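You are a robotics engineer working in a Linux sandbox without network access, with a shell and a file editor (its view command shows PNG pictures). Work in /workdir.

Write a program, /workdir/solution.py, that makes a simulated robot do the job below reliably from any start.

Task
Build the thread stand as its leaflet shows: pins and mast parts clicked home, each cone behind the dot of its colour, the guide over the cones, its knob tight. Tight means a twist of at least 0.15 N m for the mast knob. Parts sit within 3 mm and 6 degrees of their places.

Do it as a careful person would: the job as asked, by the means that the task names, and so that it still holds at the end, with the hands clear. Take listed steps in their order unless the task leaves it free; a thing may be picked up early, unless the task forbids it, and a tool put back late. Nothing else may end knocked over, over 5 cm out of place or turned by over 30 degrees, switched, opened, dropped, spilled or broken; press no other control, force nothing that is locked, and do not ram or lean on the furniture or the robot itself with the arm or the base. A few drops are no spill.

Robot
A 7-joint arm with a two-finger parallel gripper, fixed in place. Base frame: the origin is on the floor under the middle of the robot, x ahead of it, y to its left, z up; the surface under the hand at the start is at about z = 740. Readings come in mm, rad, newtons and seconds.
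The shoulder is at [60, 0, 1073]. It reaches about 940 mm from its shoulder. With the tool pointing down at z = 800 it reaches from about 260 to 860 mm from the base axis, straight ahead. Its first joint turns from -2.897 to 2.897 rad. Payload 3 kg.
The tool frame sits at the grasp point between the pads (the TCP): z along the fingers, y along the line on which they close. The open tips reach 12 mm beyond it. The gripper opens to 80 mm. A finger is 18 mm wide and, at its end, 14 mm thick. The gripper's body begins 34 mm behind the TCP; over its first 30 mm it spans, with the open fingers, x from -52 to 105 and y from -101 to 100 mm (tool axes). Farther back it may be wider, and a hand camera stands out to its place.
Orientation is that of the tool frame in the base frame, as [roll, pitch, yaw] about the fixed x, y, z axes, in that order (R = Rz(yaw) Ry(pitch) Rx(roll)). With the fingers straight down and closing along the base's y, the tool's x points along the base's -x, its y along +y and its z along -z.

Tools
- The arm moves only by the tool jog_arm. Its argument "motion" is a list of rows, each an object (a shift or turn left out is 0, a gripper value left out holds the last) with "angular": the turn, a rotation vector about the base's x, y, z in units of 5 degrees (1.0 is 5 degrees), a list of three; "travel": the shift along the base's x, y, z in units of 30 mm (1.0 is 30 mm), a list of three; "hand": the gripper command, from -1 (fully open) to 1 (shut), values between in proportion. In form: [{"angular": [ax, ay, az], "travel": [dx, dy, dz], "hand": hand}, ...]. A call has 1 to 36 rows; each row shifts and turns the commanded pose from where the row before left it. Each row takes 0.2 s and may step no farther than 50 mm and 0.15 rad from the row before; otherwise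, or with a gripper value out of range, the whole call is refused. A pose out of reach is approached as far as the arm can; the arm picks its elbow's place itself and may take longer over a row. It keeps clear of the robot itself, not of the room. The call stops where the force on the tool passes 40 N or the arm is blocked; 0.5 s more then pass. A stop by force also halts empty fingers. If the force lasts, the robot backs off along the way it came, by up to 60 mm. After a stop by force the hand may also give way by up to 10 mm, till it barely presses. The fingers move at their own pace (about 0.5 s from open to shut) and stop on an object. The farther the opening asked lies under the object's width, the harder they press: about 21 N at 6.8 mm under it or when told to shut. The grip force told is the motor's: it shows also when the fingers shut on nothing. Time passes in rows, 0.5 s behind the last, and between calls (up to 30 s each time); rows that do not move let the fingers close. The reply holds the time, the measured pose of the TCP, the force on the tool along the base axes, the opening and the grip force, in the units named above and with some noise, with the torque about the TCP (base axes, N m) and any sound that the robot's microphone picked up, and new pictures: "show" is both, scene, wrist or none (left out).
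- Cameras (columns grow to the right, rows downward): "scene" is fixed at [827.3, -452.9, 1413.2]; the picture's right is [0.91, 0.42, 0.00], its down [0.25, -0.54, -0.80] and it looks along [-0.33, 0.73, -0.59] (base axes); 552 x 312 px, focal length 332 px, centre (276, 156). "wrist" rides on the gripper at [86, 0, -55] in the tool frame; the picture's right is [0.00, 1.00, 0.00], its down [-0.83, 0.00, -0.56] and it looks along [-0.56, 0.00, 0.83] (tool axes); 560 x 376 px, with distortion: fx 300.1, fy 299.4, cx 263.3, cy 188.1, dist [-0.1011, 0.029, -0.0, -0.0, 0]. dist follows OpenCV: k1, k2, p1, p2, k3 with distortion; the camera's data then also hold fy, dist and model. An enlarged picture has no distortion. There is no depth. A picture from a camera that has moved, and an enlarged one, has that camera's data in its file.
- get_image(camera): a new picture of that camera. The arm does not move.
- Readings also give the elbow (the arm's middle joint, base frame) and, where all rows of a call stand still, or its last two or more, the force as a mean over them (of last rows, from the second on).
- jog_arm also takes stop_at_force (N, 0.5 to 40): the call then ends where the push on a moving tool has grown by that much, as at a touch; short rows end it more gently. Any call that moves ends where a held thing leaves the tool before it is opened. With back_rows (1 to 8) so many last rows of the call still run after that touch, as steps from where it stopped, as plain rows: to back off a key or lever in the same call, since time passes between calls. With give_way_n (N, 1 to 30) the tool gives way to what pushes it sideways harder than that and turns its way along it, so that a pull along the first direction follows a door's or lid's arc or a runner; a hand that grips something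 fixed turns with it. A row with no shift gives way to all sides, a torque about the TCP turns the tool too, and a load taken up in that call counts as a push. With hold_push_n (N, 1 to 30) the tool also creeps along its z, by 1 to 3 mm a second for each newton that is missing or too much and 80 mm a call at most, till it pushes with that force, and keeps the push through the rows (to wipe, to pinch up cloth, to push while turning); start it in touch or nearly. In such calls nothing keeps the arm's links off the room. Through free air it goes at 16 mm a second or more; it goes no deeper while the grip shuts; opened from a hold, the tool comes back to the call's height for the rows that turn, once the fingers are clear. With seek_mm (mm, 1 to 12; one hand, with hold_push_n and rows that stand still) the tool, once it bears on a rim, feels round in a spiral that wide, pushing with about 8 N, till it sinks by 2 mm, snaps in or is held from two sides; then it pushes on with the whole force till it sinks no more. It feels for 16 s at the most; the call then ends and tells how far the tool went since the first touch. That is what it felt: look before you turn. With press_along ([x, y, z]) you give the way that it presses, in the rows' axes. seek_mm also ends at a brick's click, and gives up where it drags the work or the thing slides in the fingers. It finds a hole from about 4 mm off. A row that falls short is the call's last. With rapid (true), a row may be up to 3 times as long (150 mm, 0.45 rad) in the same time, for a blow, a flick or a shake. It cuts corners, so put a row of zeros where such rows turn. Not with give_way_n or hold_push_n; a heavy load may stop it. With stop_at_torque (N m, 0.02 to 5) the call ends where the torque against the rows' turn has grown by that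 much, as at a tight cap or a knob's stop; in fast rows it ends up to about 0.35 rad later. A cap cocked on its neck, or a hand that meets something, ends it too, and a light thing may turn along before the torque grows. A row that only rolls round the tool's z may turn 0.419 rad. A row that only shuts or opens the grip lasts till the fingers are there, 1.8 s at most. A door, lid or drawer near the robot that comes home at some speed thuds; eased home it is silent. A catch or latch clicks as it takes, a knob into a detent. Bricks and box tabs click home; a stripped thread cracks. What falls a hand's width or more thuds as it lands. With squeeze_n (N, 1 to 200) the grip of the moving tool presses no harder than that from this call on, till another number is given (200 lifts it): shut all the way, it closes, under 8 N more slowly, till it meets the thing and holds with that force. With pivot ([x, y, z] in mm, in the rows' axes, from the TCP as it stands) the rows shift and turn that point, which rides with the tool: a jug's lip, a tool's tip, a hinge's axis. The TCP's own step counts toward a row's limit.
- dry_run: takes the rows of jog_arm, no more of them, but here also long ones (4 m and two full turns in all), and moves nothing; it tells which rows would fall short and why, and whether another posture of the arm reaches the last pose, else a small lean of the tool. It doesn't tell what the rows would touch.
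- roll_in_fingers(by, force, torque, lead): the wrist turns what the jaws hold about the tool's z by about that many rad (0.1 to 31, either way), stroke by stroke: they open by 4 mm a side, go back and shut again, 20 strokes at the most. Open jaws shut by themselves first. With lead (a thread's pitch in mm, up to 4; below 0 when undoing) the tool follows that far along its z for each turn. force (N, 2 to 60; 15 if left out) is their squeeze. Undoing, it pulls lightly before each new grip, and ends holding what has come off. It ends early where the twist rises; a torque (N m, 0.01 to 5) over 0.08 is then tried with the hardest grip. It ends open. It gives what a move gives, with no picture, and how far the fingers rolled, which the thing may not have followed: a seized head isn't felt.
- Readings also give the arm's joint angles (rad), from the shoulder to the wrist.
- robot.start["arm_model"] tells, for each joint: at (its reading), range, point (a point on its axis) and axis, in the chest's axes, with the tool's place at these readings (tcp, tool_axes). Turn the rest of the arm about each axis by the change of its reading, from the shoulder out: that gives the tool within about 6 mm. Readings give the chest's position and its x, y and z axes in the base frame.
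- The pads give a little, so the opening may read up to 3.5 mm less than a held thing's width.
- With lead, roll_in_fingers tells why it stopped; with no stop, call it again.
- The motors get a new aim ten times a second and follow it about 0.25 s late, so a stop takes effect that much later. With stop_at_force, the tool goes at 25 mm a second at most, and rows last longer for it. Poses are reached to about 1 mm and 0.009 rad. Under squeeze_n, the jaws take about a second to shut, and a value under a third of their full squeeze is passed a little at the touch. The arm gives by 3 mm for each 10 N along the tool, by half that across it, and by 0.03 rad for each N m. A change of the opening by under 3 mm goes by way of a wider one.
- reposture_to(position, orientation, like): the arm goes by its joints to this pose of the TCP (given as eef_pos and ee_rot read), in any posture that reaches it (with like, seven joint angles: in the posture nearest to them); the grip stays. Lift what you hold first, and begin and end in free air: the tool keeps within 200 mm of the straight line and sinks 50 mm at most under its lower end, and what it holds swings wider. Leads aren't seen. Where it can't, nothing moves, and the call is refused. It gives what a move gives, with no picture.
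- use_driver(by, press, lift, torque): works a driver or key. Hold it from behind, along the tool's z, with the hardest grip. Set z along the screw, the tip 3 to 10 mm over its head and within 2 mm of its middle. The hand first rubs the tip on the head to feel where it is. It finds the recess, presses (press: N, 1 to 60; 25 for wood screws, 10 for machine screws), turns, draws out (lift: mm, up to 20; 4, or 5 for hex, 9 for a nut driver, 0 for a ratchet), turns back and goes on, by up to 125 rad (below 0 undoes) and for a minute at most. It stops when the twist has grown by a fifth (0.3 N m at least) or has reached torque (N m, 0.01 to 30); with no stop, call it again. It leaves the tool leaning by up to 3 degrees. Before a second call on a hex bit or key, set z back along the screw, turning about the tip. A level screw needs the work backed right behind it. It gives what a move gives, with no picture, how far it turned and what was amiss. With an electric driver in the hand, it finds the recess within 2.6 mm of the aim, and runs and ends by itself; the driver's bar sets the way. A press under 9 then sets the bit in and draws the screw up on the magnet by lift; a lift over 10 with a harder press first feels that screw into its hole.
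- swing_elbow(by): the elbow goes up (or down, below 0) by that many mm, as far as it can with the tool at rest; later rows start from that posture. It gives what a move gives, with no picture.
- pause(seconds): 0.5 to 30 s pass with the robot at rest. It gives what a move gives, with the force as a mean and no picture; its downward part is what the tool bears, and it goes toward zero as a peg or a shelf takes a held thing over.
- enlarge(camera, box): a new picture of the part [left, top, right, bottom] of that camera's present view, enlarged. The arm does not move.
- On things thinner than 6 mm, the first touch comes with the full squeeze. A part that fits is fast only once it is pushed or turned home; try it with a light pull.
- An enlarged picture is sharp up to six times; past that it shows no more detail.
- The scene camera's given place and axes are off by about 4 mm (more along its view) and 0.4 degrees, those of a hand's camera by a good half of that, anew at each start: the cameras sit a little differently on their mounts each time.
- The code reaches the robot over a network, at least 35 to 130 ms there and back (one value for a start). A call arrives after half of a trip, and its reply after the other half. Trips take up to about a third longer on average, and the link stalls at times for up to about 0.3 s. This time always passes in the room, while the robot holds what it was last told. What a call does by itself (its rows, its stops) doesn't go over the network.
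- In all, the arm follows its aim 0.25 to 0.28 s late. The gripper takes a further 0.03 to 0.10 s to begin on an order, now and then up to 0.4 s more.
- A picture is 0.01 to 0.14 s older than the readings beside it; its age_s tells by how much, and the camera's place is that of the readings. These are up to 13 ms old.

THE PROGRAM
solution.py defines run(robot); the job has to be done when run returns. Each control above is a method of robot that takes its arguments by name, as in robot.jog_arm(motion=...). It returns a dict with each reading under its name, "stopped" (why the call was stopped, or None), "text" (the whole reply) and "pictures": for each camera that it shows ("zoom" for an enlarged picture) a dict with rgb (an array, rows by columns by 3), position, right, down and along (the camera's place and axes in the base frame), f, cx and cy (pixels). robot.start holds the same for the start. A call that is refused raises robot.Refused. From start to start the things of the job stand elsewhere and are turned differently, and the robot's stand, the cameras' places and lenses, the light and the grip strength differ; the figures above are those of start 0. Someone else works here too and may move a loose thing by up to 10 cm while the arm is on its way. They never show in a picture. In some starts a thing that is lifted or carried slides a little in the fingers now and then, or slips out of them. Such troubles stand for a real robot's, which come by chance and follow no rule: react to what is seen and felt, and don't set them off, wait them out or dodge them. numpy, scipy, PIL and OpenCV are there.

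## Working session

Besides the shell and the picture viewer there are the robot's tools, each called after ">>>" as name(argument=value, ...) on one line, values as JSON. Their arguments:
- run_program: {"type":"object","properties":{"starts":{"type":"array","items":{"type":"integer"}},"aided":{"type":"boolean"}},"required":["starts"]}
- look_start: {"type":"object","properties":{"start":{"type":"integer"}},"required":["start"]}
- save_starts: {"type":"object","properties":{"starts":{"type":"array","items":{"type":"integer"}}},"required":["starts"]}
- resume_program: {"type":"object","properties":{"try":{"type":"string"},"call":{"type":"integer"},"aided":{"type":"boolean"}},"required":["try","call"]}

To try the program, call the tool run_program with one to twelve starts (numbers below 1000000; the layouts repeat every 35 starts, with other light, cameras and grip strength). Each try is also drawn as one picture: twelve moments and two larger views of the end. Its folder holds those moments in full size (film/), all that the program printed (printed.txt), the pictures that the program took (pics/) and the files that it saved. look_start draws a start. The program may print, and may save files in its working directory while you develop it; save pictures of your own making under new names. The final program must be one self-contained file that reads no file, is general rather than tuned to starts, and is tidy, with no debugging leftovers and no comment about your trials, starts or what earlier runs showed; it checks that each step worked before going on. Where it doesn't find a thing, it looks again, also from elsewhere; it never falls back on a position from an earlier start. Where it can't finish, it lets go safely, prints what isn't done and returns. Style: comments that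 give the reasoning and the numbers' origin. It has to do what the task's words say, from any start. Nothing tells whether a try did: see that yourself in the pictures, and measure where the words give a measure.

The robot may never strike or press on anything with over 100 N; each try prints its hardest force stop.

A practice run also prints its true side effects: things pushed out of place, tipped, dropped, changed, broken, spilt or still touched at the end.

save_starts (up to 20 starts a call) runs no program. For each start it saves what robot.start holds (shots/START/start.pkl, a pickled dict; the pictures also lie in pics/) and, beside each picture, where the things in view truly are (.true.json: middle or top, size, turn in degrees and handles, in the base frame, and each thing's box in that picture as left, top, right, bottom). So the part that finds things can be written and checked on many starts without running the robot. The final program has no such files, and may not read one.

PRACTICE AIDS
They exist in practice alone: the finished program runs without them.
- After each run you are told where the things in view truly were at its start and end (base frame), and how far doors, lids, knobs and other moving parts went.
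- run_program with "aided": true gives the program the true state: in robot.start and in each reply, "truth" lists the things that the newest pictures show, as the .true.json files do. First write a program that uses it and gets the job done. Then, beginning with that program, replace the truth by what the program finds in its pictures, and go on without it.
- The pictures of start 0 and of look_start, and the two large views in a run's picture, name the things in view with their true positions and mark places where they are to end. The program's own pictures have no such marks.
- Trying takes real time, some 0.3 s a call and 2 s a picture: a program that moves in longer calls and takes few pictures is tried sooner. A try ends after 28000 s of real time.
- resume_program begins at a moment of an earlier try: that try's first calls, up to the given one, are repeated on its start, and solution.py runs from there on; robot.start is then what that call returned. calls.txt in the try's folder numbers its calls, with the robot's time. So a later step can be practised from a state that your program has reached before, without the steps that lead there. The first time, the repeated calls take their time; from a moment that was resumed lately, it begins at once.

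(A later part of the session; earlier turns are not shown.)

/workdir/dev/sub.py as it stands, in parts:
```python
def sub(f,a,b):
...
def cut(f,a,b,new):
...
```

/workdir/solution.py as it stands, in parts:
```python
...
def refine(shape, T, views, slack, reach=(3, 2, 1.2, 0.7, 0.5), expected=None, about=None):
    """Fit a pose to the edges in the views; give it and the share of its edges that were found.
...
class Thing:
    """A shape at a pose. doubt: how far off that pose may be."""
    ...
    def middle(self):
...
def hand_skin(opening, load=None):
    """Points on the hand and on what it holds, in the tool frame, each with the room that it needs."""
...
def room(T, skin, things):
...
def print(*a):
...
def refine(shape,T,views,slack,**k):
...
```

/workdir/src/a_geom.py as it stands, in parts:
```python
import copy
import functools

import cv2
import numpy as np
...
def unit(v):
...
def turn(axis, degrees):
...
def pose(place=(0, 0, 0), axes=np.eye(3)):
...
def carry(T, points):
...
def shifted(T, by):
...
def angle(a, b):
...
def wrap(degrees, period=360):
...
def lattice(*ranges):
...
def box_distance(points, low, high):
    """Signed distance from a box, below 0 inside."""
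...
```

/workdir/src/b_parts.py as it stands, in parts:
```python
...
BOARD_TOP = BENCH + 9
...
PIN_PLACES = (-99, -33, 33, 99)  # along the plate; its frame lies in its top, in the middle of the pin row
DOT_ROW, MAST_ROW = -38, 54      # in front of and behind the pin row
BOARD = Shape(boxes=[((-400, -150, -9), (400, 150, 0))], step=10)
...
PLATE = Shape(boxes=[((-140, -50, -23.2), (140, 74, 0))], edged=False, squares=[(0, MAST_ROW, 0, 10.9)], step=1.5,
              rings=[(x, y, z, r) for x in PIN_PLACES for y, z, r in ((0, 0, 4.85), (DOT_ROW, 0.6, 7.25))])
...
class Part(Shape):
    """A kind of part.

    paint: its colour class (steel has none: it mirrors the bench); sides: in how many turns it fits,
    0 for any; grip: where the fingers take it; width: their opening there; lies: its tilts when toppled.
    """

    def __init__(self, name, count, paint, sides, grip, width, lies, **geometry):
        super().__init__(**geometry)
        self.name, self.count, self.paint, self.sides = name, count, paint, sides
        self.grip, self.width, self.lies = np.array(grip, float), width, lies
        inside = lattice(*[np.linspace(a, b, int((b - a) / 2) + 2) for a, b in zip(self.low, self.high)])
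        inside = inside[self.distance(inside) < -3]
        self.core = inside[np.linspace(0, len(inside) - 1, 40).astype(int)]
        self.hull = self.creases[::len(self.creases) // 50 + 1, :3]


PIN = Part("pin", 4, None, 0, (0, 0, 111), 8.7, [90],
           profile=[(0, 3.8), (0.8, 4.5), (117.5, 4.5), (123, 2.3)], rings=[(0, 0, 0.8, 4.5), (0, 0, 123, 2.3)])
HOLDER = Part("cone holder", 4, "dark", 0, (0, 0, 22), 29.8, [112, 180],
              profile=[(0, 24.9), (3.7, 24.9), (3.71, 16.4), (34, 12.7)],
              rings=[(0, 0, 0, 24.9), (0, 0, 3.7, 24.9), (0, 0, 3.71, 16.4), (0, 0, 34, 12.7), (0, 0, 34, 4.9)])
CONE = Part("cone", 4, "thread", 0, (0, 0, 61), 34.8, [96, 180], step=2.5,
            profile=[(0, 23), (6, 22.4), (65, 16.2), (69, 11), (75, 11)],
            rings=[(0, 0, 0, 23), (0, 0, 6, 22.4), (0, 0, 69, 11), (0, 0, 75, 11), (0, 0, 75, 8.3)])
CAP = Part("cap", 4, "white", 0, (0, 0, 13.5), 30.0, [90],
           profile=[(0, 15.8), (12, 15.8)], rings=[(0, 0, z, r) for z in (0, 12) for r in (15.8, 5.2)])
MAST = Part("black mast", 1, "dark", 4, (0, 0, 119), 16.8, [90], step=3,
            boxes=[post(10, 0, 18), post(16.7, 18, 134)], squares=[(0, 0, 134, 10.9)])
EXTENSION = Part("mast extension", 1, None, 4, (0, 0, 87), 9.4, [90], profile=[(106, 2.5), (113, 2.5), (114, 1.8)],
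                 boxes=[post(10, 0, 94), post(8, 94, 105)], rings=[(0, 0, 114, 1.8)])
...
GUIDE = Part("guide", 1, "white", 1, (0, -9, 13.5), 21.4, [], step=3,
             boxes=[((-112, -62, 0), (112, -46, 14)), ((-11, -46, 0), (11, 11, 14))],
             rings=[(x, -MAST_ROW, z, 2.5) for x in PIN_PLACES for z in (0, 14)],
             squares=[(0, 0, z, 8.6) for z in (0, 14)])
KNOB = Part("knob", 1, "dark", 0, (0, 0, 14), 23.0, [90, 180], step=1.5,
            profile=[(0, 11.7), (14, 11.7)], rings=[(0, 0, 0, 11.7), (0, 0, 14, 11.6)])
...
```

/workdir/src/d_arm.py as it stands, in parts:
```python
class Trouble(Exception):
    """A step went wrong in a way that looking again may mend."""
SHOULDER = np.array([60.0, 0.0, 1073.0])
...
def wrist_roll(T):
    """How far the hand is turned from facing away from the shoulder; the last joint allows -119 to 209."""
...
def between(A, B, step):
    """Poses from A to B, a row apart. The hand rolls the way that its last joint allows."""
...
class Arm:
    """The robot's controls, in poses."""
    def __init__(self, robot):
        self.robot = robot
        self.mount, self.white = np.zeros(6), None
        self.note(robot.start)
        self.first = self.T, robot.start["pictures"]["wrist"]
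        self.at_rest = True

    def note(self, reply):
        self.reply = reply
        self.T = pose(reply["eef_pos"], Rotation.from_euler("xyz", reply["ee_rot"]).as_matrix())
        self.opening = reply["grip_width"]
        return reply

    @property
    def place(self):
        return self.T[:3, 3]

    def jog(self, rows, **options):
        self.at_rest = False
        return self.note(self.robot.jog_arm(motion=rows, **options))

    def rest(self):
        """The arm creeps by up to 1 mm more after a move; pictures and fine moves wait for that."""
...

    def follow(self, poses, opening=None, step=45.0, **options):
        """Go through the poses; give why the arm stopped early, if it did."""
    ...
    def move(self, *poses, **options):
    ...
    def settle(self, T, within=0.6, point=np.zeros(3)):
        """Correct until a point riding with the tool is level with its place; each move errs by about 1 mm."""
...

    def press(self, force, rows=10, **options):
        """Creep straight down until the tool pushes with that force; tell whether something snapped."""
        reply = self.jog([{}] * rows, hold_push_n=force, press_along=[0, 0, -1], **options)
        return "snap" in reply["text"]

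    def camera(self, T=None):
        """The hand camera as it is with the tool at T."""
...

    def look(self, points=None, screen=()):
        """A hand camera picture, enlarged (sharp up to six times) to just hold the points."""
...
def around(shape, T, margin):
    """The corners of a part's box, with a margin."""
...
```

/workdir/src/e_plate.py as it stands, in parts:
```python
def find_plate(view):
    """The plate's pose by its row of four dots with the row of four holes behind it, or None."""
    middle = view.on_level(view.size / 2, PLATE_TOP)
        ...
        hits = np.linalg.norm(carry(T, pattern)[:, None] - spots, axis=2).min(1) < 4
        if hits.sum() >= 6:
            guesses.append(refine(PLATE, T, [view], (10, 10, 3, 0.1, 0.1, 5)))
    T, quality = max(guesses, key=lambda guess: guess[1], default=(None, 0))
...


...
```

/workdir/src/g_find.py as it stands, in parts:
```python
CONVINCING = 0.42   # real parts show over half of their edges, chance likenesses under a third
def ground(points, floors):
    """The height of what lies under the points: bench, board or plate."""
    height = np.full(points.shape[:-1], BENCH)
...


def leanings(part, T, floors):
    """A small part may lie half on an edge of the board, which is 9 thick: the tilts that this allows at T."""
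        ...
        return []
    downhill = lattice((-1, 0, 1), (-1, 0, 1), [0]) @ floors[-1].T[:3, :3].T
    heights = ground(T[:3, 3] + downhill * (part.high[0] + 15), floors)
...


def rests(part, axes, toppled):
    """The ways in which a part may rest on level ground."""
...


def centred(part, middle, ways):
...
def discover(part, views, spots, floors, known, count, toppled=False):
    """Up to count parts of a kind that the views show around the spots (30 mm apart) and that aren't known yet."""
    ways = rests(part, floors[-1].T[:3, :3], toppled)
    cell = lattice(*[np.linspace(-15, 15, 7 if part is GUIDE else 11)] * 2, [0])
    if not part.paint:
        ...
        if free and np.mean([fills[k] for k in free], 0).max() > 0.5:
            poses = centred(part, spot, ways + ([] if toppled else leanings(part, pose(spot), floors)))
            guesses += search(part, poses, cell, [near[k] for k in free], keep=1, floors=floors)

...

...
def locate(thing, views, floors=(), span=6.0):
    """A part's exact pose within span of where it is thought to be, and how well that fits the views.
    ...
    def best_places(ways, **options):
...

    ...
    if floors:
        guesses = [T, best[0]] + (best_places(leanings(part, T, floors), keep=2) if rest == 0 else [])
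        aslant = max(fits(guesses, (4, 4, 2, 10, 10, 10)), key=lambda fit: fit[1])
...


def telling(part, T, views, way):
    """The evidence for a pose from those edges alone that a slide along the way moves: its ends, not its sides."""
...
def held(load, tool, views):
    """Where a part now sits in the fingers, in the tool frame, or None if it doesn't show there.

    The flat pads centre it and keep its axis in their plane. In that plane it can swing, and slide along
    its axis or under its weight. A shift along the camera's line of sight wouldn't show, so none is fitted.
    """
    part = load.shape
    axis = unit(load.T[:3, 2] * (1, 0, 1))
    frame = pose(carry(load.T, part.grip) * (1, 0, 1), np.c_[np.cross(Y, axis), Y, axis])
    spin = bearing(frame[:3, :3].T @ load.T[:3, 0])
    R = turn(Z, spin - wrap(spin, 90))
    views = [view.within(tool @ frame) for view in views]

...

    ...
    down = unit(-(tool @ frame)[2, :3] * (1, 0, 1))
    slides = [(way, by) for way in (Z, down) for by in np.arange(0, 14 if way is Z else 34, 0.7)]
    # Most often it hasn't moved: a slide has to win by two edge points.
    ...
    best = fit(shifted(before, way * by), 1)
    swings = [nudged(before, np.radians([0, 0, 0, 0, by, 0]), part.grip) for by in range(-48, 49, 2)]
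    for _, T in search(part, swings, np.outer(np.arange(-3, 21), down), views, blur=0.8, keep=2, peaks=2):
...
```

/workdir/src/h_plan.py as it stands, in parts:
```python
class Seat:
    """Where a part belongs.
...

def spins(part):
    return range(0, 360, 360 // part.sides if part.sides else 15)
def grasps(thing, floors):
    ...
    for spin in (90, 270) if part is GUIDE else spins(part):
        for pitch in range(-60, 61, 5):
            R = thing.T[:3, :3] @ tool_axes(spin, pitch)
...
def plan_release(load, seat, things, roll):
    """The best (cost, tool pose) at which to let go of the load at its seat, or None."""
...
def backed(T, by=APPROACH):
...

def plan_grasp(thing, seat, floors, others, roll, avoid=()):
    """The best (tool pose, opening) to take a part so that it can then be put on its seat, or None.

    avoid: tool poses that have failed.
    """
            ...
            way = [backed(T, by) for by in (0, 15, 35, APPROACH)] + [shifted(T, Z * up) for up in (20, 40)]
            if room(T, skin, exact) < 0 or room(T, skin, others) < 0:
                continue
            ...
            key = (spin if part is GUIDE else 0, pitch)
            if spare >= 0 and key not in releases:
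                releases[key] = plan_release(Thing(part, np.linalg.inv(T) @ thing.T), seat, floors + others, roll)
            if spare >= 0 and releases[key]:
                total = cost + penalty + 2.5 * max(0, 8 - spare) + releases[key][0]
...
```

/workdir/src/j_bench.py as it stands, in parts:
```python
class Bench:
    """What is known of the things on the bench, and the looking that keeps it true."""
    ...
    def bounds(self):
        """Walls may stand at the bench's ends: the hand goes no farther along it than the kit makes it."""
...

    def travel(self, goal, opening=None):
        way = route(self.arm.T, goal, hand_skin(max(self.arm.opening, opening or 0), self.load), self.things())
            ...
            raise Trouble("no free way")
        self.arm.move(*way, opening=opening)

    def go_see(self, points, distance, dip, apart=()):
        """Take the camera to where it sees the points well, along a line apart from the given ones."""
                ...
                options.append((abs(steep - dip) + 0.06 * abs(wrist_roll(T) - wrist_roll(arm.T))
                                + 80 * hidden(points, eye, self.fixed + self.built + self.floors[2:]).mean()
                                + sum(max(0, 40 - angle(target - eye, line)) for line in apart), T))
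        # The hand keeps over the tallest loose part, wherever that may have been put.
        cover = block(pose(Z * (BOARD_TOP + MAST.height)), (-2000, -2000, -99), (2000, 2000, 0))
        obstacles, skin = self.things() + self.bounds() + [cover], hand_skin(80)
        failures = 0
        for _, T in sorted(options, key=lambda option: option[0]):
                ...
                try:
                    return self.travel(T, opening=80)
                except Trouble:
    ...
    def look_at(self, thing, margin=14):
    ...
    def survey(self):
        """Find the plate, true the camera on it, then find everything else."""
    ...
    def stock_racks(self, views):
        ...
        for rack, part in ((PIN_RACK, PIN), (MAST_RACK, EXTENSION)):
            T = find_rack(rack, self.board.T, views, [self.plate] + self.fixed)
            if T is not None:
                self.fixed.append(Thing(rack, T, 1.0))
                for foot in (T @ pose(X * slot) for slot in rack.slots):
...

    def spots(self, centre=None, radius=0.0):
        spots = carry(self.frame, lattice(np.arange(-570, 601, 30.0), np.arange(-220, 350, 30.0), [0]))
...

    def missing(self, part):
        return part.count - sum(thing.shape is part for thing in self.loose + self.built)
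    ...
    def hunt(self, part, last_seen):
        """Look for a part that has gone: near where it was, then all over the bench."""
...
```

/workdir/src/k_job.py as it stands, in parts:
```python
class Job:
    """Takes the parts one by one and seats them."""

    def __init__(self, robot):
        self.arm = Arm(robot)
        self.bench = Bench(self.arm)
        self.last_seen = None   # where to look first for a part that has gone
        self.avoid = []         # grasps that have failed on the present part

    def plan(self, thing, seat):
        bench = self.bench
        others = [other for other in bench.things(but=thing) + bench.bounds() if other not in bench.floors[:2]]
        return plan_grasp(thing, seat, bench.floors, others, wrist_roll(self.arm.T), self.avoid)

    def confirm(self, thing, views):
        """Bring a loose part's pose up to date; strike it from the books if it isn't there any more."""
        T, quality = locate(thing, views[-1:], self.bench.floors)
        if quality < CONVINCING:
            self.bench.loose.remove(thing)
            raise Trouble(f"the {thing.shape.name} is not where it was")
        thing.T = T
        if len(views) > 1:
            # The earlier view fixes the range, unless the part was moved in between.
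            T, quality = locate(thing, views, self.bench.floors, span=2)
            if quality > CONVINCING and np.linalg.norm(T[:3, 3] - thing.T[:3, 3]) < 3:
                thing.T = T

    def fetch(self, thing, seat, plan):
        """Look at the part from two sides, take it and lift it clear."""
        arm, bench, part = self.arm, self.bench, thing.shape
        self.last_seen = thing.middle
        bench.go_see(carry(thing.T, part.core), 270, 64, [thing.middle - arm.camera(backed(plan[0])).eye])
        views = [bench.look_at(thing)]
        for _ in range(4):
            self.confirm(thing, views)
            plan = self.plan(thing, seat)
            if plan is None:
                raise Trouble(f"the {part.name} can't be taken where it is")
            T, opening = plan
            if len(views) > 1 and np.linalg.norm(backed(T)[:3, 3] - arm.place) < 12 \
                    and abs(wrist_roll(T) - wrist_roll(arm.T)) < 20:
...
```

View /workdir/pics/a.png

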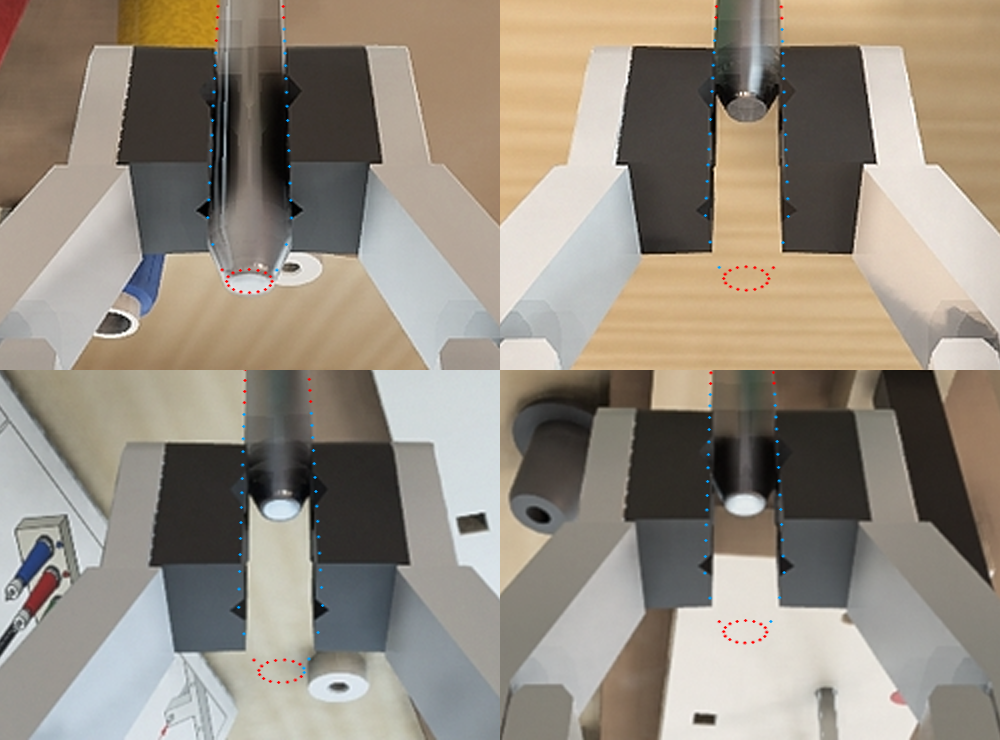

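```bash
cd /workdir && export OMP_NUM_THREADS=1 && cat > /tmp/e.py <<'E'
exec(open('/workdir/dev/sub.py').read())
# deeper holds
sub('b_parts.py','(0, 0, 111), 8.7','(0, 0, 103), 8.7')
sub('b_parts.py','(0, 0, 61), 34.8','(0, 0, 48), 37.3')
sub('b_parts.py','(0, 0, 119), 16.8','(0, 0, 108), 16.8')
sub('b_parts.py',"grip: where the fingers take it; width: their opening there; lies: its tilts when toppled.",
 "grip: where the fingers take it, as deep as the palm and the ground allow; width: their\n    opening there; lies: its tilts when toppled.")
cut('g_find.py',"    slides = [(way, by)","    swings =",'''    slid = max(0.0, frame[:3, 3] @ frame[:3, :3] @ down)
    # Most often it hasn't moved since the last look: a slide has to win by two edge points.
    slide = max(np.arange(-slid - 6, 34 - slid, 0.7),
                key=lambda by: telling(part, shifted(before, by * down), views, down) - min(abs(by), 2))
    best = fit(shifted(before, slide * down), 1)
''')
sub('g_find.py',"""In that plane it can swing, and slide along
    its axis or under its weight. A shift""","""In that plane it can swing, and slide
    under its weight. A shift""")
# toppled parts on steps
sub('g_find.py',"def rests(part",'''def propped(part, T, floors):
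    """A toppled part's turn when it lies across a step: the slope that brings its middle lowest."""
    way = unit(T[:3, 2] * (1, 1, 0))
    along = np.linspace(-0.5, 0.5, 21) * part.height
    slopes = np.arange(-30, 31, 2.0)
    heights = ground(carry(T, part.middle) + np.outer(along, way), floors) - np.outer(np.tan(np.radians(slopes)), along)
    return turn(np.cross(way, Z), slopes[np.argmin(heights.max(1) + 0.01 * np.abs(slopes))]) @ T[:3, :3]


def rests(part''')
sub('g_find.py',"""            poses = centred(part, spot, ways + ([] if toppled else leanings(part, pose(spot), floors)))
""","""            poses = centred(part, spot, ways)
            if not toppled:
                poses += centred(part, spot, leanings(part, pose(spot), floors))
            elif np.ptp(ground(spot + cell * part.height / 30, floors)) > 1:
                poses += centred(part, spot, [propped(part, T, floors) for T in poses if abs(T[2, 2]) < 0.9])
""")
sub('g_find.py',"""    ways = rests(part, floors[-1].T[:3, :3], toppled)
""","""    floors = floors if toppled else floors[:3]    # what stands at a rack stands in it
    ways = rests(part, floors[1].T[:3, :3], toppled)
""")
sub('g_find.py',"@ floors[-1].T[:3, :3].T","@ floors[1].T[:3, :3].T")
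sub('g_find.py',"bench, board or plate.","bench, board, plate or rack.")
sub('g_find.py',"(best_places(leanings(part, T, floors), keep=2) if rest == 0 else [])","best_places([T[:3, :3]] if rest else leanings(part, T, floors), keep=2)")

# the plate, with parts on it
sub('e_plate.py','''def find_plate(view):
    """The plate's pose by its row of four dots with the row of four holes behind it, or None."""''',
'''def find_plate(view, before=None, built=()):
    """The plate's pose by its row of four dots with the row of four holes behind it, or None.

    What is built on it covers the holes; then its pose before tells which way round it is.
    """''')
sub('e_plate.py',"""        if hits.sum() >= 6:
""","""        if hits.sum() >= 6 or before is not None and hits[:4].all() and angle(axes[:, 0], before[:3, 0]) < 60:
            view.screen = [Thing(thing.shape, T @ np.linalg.inv(before) @ thing.T) for thing in built]
""")

# planner
sub('h_plan.py',"range(-60, 61, 5)","range(-70, 71, 5)")
sub('h_plan.py',"""    part = load.shape
    skin = hand_skin(part.width + 10)
""","""    part = load.shape
    if part is KNOB and seat.push and angle(load.T[:3, 2], -Z) > 8:
        return None    # it is turned about the tool's axis
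    skin = hand_skin(part.width + 10)
""")
sub('h_plan.py',"roll, avoid=()):","roll, avoid=(), least=0.0):")
sub('h_plan.py',"    avoid: tool poses that have failed.","    avoid: tool poses that have failed; least: the room that the hand must have to spare.")
sub('h_plan.py',"room(T, skin, others) < 0:","room(T, skin, others) < least:")
sub('h_plan.py',"if spare >= 0 and key not in","if spare >= least and key not in")
sub('h_plan.py',"if spare >= 0 and releases[key]","if spare >= least and releases[key]")
sub('h_plan.py',"def spins(part):",'''class Step:
    """One part of the stand: its seat, the part as it will sit there, and for a cone the dot it goes behind."""

    def __init__(self, part, seat, dot=None):
        self.part, self.seat, self.dot = part, seat, dot
        self.thing = Thing(part, seat.T, 0.5)


def spins(part):''')

# arm
sub('d_arm.py',"""        self.mount, self.white = np.zeros(6), None
""","""        self.mount, self.white = np.zeros(6), None
        self.snapped = False    # whether a snap was heard since this was last cleared
""")
sub('d_arm.py',"""        self.opening = reply["grip_width"]
""","""        self.opening = reply["grip_width"]
        self.snapped |= "snap" in reply.get("text", "")
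""")
cut('d_arm.py',"    def press(","    def camera(",'''    def press(self, force, rows=10, **options):
        """Creep straight down until the tool pushes with that force."""
        self.jog([{}] * rows, hold_push_n=force, press_along=[0, 0, -1], **options)

''')

# bench
sub('j_bench.py',"""        obstacles, skin = self.things() + self.bounds() + [cover], hand_skin(80)
""","""        opening = None if self.load else 80
        obstacles, skin = self.things() + self.bounds() + [cover], hand_skin(opening or arm.opening, self.load)
""")
sub('j_bench.py',"self.travel(T, opening=80)","self.travel(T, opening)")
sub('j_bench.py',"""[self.plate] + self.fixed)
            if T is not None:
                self.fixed.append(Thing(rack, T, 1.0))""","""self.floors[2:])
            if T is not None:
                self.floors.append(Thing(rack, T, 1.0))""")
sub('j_bench.py',"    def spots(self",'''    def find_stand(self):
        """The plate lies loose: find it afresh by its dots, and with it all that is built on it."""
        for distance in (400, 480):
            self.go_see(carry(self.plate.T, lattice(PIN_PLACES, [DOT_ROW], [0])), distance, 60)
            T = find_plate(self.arm.look(), self.plate.T, self.built)
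            if T is not None:
                motion = T @ np.linalg.inv(self.plate.T)
                if np.abs(carry(motion, around(PLATE, self.plate.T, 0)) - around(PLATE, self.plate.T, 0)).max() > 2:
                    for thing in [self.plate] + self.built:
                        thing.T = motion @ thing.T
                return

    def free_places(self, part, axes, things):
        """The three freest places on the board for a part turned that way, as offsets from the board."""
        hull = (part.hull - part.middle) @ axes.T
        spots = lattice(np.arange(-360, 361, 20.0), np.arange(-120, 121, 20.0), [-hull[:, 2].min()])
        spots = spots[box_distance(spots[:, None, :2] + hull[:, :2], BOARD.low[:2], BOARD.high[:2]).max(1) < -15]
        points = carry(self.board.T, spots[:, None] + hull)
        # Tall neighbours are in the way of the hand's body, which is 100 wider than the fingers.
        gaps = np.min([thing.distance(points).min(1) - 40 * (thing.middle[2] > BOARD_TOP + 30) for thing in things], 0)
        worth = np.minimum(gaps, 70) - 0.1 * np.abs(np.hypot(*points[:, 0, :2].T) - 560)
        for _ in range(3):
            best = worth.argmax()
            if gaps[best] > 20 and worth[best] > -99:
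                yield spots[best] - axes @ part.middle
            worth[np.linalg.norm(spots - spots[best], axis=1) < 70] = -99

    def spots(self''')
open('/workdir/src/k_job.py','w').write('''class Job:
    """Takes the parts one by one and seats them."""

    def __init__(self, robot):
        self.arm = Arm(robot)
        self.bench = Bench(self.arm)
        self.troubles = Trouble, robot.Refused
        self.steps = []
        self.last_seen = None   # where to look first for a part that has gone
        self.avoid = []         # grasps that have failed in the present step

    # Choosing and taking a part

    def plan(self, thing, seat, least=0.0, things=None):
        bench = self.bench
        others = [other for other in (things or bench.things()) + bench.bounds()
                  if other is not thing and other not in bench.floors[:2]]
        return plan_grasp(thing, seat, bench.floors, others, wrist_roll(self.arm.T), self.avoid, least)

    def stopovers(self, thing, seat):
        """Seats on the free board from where a part is nearer to its own seat: righted, or better placed."""
        bench, part = self.bench, thing.shape
        things = bench.things(but=thing)[2:] + [step.thing for step in self.steps]
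        # The slim parts would stand only just, so they are laid down if the grasp allows it.
        for tilt in [90, 0] if part in (PIN, MAST, EXTENSION) else [0] + part.lies[:1]:
            for yaw in range(0, 360, 45) if tilt or part is GUIDE else [0]:
                axes = turn(Z, yaw) @ turn(X, tilt)
                for place in bench.free_places(part, axes, things):
                    stop = Seat(bench.board, place, 0, fall=6, axes=axes)
                    if (angle(thing.T[:3, 2], Z) > tilt + 120 * (tilt == 0 and part is not KNOB) + 45
                            or self.plan(Thing(part, stop.T), seat, things=bench.things(but=thing))):
                        yield stop

    def choose(self, step):
        """A loose part for this step, the seat or stopover that it can be taken to, and how."""
        bench = self.bench
        for _ in range(2):
            things = [thing for thing in bench.loose if thing.shape is step.part and bench.dot_of(thing) == step.dot]
            things.sort(key=lambda thing: np.linalg.norm(thing.middle - SHOULDER))
            # A toppled part goes first: it may lie in the others' way. Last of all, margins give by 3 mm.
            for least, toppled, direct in itertools.product((0, -3), (True, False), (True, False)):
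                for thing in things:
                    if (thing.T[2, 2] < 0.7) == toppled:
                        for seat in [step.seat] if direct else self.stopovers(thing, step.seat):
                            plan = self.plan(thing, seat, least)
                            if plan:
                                return thing, seat, plan
            for thing in things:
                bench.go_see(carry(thing.T, thing.shape.core), 270, 72)
                self.confirm(thing, [bench.look_at(thing)])
            bench.hunt(step.part, self.last_seen)
        raise Trouble("none is found that can be taken")

    def confirm(self, thing, views):
        """Bring a loose part's pose up to date; strike it from the books if it isn't there any more."""
        T, quality = locate(thing, views[-1:], self.bench.floors)
        if quality < CONVINCING:
            self.bench.loose.remove(thing)
            self.last_seen = thing.middle
            raise Trouble("it is not where it was")
        thing.T = T
        if len(views) > 1:
            # The earlier view fixes the range, unless the part was moved in between.
            T, quality = locate(thing, views, self.bench.floors, span=2)
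            if quality > CONVINCING and np.linalg.norm(T[:3, 3] - thing.T[:3, 3]) < 3:
                thing.T = T

    def aim(self, thing, seat, plan):
        """Look at the part from two sides, the second being where the grasp begins; give the final plan."""
        arm, bench = self.arm, self.bench
        bench.go_see(carry(thing.T, thing.shape.core), 270, 64, [thing.middle - arm.camera(backed(plan[0])).eye])
        views = [bench.look_at(thing)]
        for _ in range(4):
            self.confirm(thing, views)
            plan = self.plan(thing, seat) or self.plan(thing, seat, least=-3)
            if plan is None:
                raise Trouble("it can't be taken where it is")
            start = backed(plan[0])
            if len(views) > 1 and np.linalg.norm(start[:3, 3] - arm.place) < 12 and angle(start[:3, 0], arm.T[:3, 0]) < 20:
                return plan
            bench.travel(start, plan[1])
            views = [views[0], bench.look_at(thing)]
        return plan

    def fetch(self, thing, seat, plan):
        """Take the part and lift it clear."""
        arm, bench, part = self.arm, self.bench, thing.shape
        self.last_seen = thing.middle
        try:
            plan = T, opening = self.aim(thing, seat, plan)
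            bench.travel(backed(T, 32), opening, step=12)
            arm.settle(backed(T, 32), 1.0)
            if arm.follow([T], step=8, stop_at_force=8):
                if np.linalg.norm(arm.place - T[:3, 3]) > 3:
                    arm.move(backed(T), step=15)
                    raise Trouble("the fingers met something")
                T = shifted(T, 2 * Z)   # the tips have touched the ground
            arm.settle(T)
            grip = carry(thing.T, [part.grip])
            if grip[0, 2] - ground(grip, bench.floors)[0] < 7:
                arm.press(2, rows=5)    # a thin thing that lies flat is only caught with the tips on the ground
            load = Thing(part, np.linalg.inv(arm.T) @ thing.T)
            load.hue = thing.hue
            arm.grip(0)
            if abs(arm.opening - part.width) > 4:
                arm.grip(opening)
                arm.move(backed(T), step=15)
                raise Trouble("the fingers missed it")
        except self.troubles:
            self.avoid.append(plan[0])
            raise
        bench.loose.remove(thing)
        bench.load = load
        # Out of a rack, which is 21 deep, the way is along the part.
        arm.move(shifted(arm.T, 40 * (thing.T[:3, 2] if thing.T[2, 2] > 0.99 else Z)), step=10)
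        self.check_hold()

    def check_hold(self, *views):
        """See how the part sits in the fingers by now."""
        arm, load = self.arm, self.bench.load
        view = arm.look(around(load.shape, arm.T @ load.T, 12))
        T = held(load, arm.T, [view, *views])
        if arm.empty or T is None:
            raise Trouble("it has left the fingers" if arm.empty else "it sits askew in the fingers")
        load.T = T

    # Seating it

    def release_plan(self, seat):
        bench = self.bench
        plan = plan_release(bench.load, seat, bench.things() + bench.bounds(), wrist_roll(self.arm.T))
        return plan and plan[1]

    def above(self, seat):
        """How far the load's foot is above its final height."""
        return (self.arm.T @ self.bench.load.T)[2, 3] - seat.T[2, 3]

    def sight(self, seat, gap):
        """Look at the load and the mouth of its seat, and true both poses; tell whether the seat showed."""
        arm, load, on = self.arm, self.bench.load, seat.on
        mouth = carry(seat.T, lattice((-16, 16), (-16, 16), seat.depth + np.array([-22, gap + 10])))
        view = arm.look(mouth, self.bench.things(but=on))
        self.check_hold(view)
        view.screen.append(Thing(load.shape, arm.T @ load.T))
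        T, quality = refine(on.shape, on.T, [view], (0.5, 0.5, 0.05, 0.01, 0.01, 0.01), reach=(1.5, 1, 0.7, 0.5))
        if quality > 0.45 and np.linalg.norm(T[:3, 3] - on.T[:3, 3]) < 2:
            on.T = T
        return quality > 0.3 or on.shape is EXTENSION   # the guide and the knob hide the stud

    def line_up(self, seat):
        """Bring the load just over its seat; give the tool pose for letting go."""
        arm, bench, load = self.arm, self.bench, self.bench.load
        end = self.release_plan(seat)
        if end is None:
            raise Trouble("it can't be seated the way it is held")
        end = np.linalg.inv(seat.T) @ end @ load.T

        def tool(gap=None):
            place = end if gap is None else pose(Z * (seat.depth + gap), end[:3, :3])
            return seat.T @ place @ np.linalg.inv(load.T)

        for again in (False, True):
            # High enough for a part that has slid down in the fingers on the way.
            bench.travel(tool(30))
            arm.settle(tool(30), 1.5, load.T[:3, 3])
            if self.sight(seat, 30) or again:
                break
            bench.find_stand()
        arm.settle(tool(max(12, self.above(seat) - seat.depth)), 1.5, load.T[:3, 3])
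        if arm.follow([tool(6)], step=8, stop_at_force=6):
            # It touches early, so it hangs lower than the pictures said.
            load.T = np.linalg.inv(arm.T) @ shifted(arm.T @ load.T, Z * (seat.depth - self.above(seat)))
            raise Trouble("it met its seat too early")
        if seat.push:
            self.sight(seat, 6)
        arm.settle(tool(4), 0.4 if seat.push else 0.7, load.T[:3, 3])
        return tool()

    def slide_on(self, seat):
        """Lower a part over its pin, as far as the hand has room."""
        arm = self.arm
        end = shifted(self.line_up(seat), 1.5 * Z)
        if arm.follow([end], step=8, stop_at_force=10) and arm.place[2] > end[2, 3] + 8:
            raise Trouble("it doesn't go over its pin")

    def push_in(self, seat, misses):
        """Touch lightly and push home what has gone in. After a miss, feel for the hole first, wider each time."""
        arm = self.arm
        self.line_up(seat)
        arm.snapped = False
        arm.press(4)
        if misses and not arm.snapped:
            arm.press(8, rows=36, seek_mm=min(4 * misses, 8))
        elif self.above(seat) > seat.depth - 2.5:
            raise Trouble("it stands on the rim")
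        arm.press(seat.push)
        if self.bench.load.shape is GUIDE:
            if self.above(seat) > 3:
                raise Trouble("it doesn't go over the square")
            return
        if not arm.snapped and self.above(seat) < seat.depth - 4:
            arm.press(seat.push + 6)
        if not arm.snapped:
            raise Trouble("it didn't click")

    def roll(self, **options):
        reply = self.arm.note(self.arm.robot.roll_in_fingers(force=20, **options))
        return reply["stopped"] or ""

    def screw_on(self, seat):
        """Set the knob on its stud and turn it until the twist is well over the 0.15 N m asked for."""
        arm, bench = self.arm, self.bench
        self.line_up(seat)
        arm.press(4)
        if abs(self.above(seat) - seat.depth) > 3.5:
            raise Trouble("it missed its stud")
        top, stopped = arm.place[2], ""
        for _ in range(8):
            # The stud is 5 thick, an M5 with a pitch of 0.8.
            stopped = self.roll(by=31, torque=0.25, lead=0.8)
            if stopped:
                break
        if "torque asked for" in stopped and top - arm.place[2] > 2.5:
            return
        # Stiff before half of the stud is taken up, or never stiff: it is cocked or beside the stud.
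        if not arm.empty:
            self.roll(by=-20, lead=-0.8)
            arm.grip(0)
        raise Trouble("it doesn't run down and get tight")

    def let_go(self, clear):
        """Open just enough and rise until the fingertips are over that height."""
        arm, part = self.arm, self.bench.load.shape
        self.bench.load = None
        arm.grip(part.width + 10)
        arm.follow([shifted(arm.T, Z * max(10, clear + 30 - arm.place[2]))], step=15)

    def put_down(self, stops):
        """Set the load down, by touch, on the first of these stopovers that the hand can serve."""
        arm, bench, load = self.arm, self.bench, self.bench.load
        end = next((end for end in map(self.release_plan, stops) if end is not None), None)
        if end is None:
            raise Trouble("there is no place to put it down")
        bench.travel(shifted(end, 35 * Z))
        arm.follow([shifted(end, -25 * Z)], step=8, stop_at_force=3)
        if arm.empty:
            raise Trouble("it has left the fingers")
        thing = Thing(load.shape, end @ load.T, 2.0)
        thing.hue = load.hue
        self.let_go(carry(thing.T, load.shape.hull)[:, 2].max())
        bench.loose.append(thing)

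    def seated(self, thing):
        """Whether the pictures show the part in its place; a second look is from elsewhere."""
        bench, lines = self.bench, []
        for _ in range(3):
            view = bench.look_at(thing)
            T, quality = locate(thing, [view], span=4)
            if quality > CONVINCING and np.linalg.norm(T[:3, 3] - thing.T[:3, 3]) < 5:
                return True
            lines.append(thing.middle - view.eye)
            if len(lines) < 3:
                bench.go_see(carry(thing.T, thing.shape.core), 270, 48, lines)
        return False

    def seat_load(self, step, misses):
        """Put the load on its seat, let go and see that it has stayed there."""
        bench, part, seat, thing = self.bench, step.part, step.seat, step.thing
        if part is KNOB:
            self.screw_on(seat)
        elif seat.push:
            self.push_in(seat, misses)
        else:
            self.slide_on(seat)
        thing.T = seat.T
        self.let_go(seat.T[2, 3] + max(part.height, seat.depth))
        bench.built.append(thing)
        # A click or a tight thread is proof enough; what is only slid on may have fallen beside its pin.
        if seat.push > 10 or part is KNOB or self.seated(thing):
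            return
        count = len(bench.loose)
        bench.built.remove(thing)
        bench.hunt(part, thing.middle)
        if len(bench.loose) > count:
            raise Trouble("it has fallen off")
        print(f"{part.name}: it is neither seen in its place nor anywhere else")
        bench.built.append(thing)

    # The whole job

    def recover(self, part):
        """After trouble: rise, and if the part has gone, find it."""
        arm, bench = self.arm, self.bench
        arm.at_rest = False
        arm.rest()
        if bench.load and arm.empty:
            bench.load, self.last_seen = None, arm.place
        if not bench.load:
            arm.grip(max(arm.opening, part.width + 10))
        arm.follow([shifted(arm.T, 35 * Z)], step=10)
        if not bench.load and bench.missing(part):
            bench.hunt(part, self.last_seen)

    def persist(self, part, attempt, times):
        """Repeat an attempt, recovering from each trouble, until it tells that it is done."""
        shaken = False
        for _ in range(times):
            try:
                if shaken:
                    shaken = False
                    self.recover(part)
                if attempt():
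                    return True
            except self.troubles as trouble:
                print(f"{part.name}: {trouble}")
                shaken = True
        return False

    def fit(self, step):
        """Get a part onto its seat, by way of a stopover if it can't be taken straight there."""
        bench, misses = self.bench, 0

        def attempt():
            nonlocal misses
            if step.thing in bench.built:
                return True
            if not bench.load:
                thing, seat, plan = self.choose(step)
                self.fetch(thing, seat, plan)
                misses = 0
                if seat is not step.seat:
                    return self.put_down([seat])
            if misses == 3 or self.release_plan(step.seat) is None:
                misses = 0
                return self.put_down(self.stopovers(Thing(step.part, self.arm.T @ bench.load.T), step.seat))
            if misses == 2:
                bench.find_stand()
            misses += 1
            self.seat_load(step, misses - 1)
            return True

        self.avoid = []
        if not self.persist(step.part, attempt, 14):
            raise Trouble(f"the {step.part.name} could not be seated")

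    def clear_the_way(self):
        """A part that the growing stand would fence in by its turn is first moved to a free place."""
        bench = self.bench
        for part in HOLDER, CONE, CAP, GUIDE, KNOB:
            turn_ = max(k for k, step in enumerate(self.steps) if step.part is part)
            seat, to_come = self.steps[turn_].seat, [step.part for step in self.steps[turn_ + 1:]]

            def attempt():
                if bench.load:
                    self.put_down(self.stopovers(Thing(part, self.arm.T @ bench.load.T), seat))
                then = (bench.floors + bench.fixed + [step.thing for step in self.steps[:turn_]]
                        + [thing for thing in bench.loose if thing.shape in to_come])
                for thing in bench.loose:
                    if thing.shape is part and not self.plan(thing, seat, 4, then):
                        for stop in self.stopovers(thing, seat):
                            plan = self.plan(thing, stop)
                            if plan:
                                self.fetch(thing, stop, plan)
                                return self.put_down([stop])
                return True

            self.avoid = []
            if not self.persist(part, attempt, part.count + 4) and bench.load:
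                raise Trouble(f"the {part.name} could not be put down")

    def leaflet(self):
        """The leaflet's steps in its order. The depths were measured by touch and in pictures."""
        plate = self.bench.plate
        pins = [Step(PIN, Seat(plate, (x, 0, -17.3), 17.3, push=14)) for x in PIN_PLACES]
        mast = Step(MAST, Seat(plate, (0, MAST_ROW, -18), 18, push=16))
        extension = Step(EXTENSION, Seat(mast.thing, 114 * Z, 20, push=16))
        return [*pins,
                *[Step(HOLDER, Seat(pin.thing, 17.3 * Z, 105.7, fall=90)) for pin in pins],
                *[Step(CONE, Seat(pin.thing, 21.5 * Z, 101.5, fall=36), dot) for dot, pin in enumerate(pins)],
                *[Step(CAP, Seat(pin.thing, 96.5 * Z, 26.5, fall=3)) for pin in pins],
                mast, extension,
                Step(GUIDE, Seat(extension.thing, 94.3 * Z, 19.7, push=6)),
                Step(KNOB, Seat(extension.thing, 108.3 * Z, 5.7, push=4))]

    def build(self):
        self.bench.survey()
        self.steps = self.leaflet()
        self.clear_the_way()
        for step in self.steps:
            self.fit(step)

    def withdraw(self):
        """Put down whatever is still held, and lift the hand clear."""
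        arm, bench = self.arm, self.bench
        if bench.load:
            part, upright = bench.load.shape, np.eye(3)
            stops = [Seat(bench.board, place, 0, fall=6) for place in bench.free_places(part, upright, bench.things()[2:])]
            if not self.persist(part, lambda: not bench.load or self.put_down(stops), 3):
                # Where it is, then: down until it touches something.
                arm.follow([shifted(arm.T, -250 * Z)], step=8, stop_at_force=3)
                arm.grip(part.width + 10)
        arm.follow([shifted(arm.T, 60 * Z)], step=15)


def run(robot):
    job = Job(robot)
    try:
        job.build()
        print("The thread stand is built.")
    except job.troubles as trouble:
        left = [step.part.name for step in job.steps if step.thing not in job.bench.built]
        print(f"Not done: {trouble}. Still to be fitted: {', '.join(left) or 'everything'}.")
    job.withdraw()
''')
sub('a_geom.py',"import functools\n","import functools\nimport itertools\n")
sub('d_arm.py',"    def jog(self",'''    @property
    def empty(self):
        """Shut fingers with nothing between them."""
        return self.opening < 3

    def jog(self''')
sub('j_bench.py',"def travel(self, goal, opening=None):","def travel(self, goal, opening=None, step=45.0):")
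sub('j_bench.py',"self.arm.move(*way, opening=opening)","self.arm.move(*way, opening=opening, step=step if len(way) == 1 else 45.0)")
sub('j_bench.py',"    def missing(self",'''    def dot_of(self, thing):
        """The number of the dot whose colour a cone has; None for other parts."""
        return None if thing.hue is None else int(np.argmin(np.abs(wrap(thing.hue - np.array(self.dots)))))

    def missing(self''')
E
python3 /tmp/e.py && python3 dev/build.py && python3 -c "import solution" && python3 -m pyflakes solution.py 2>&1 | head
```

```text
python3.13: No module named pyflakes
```

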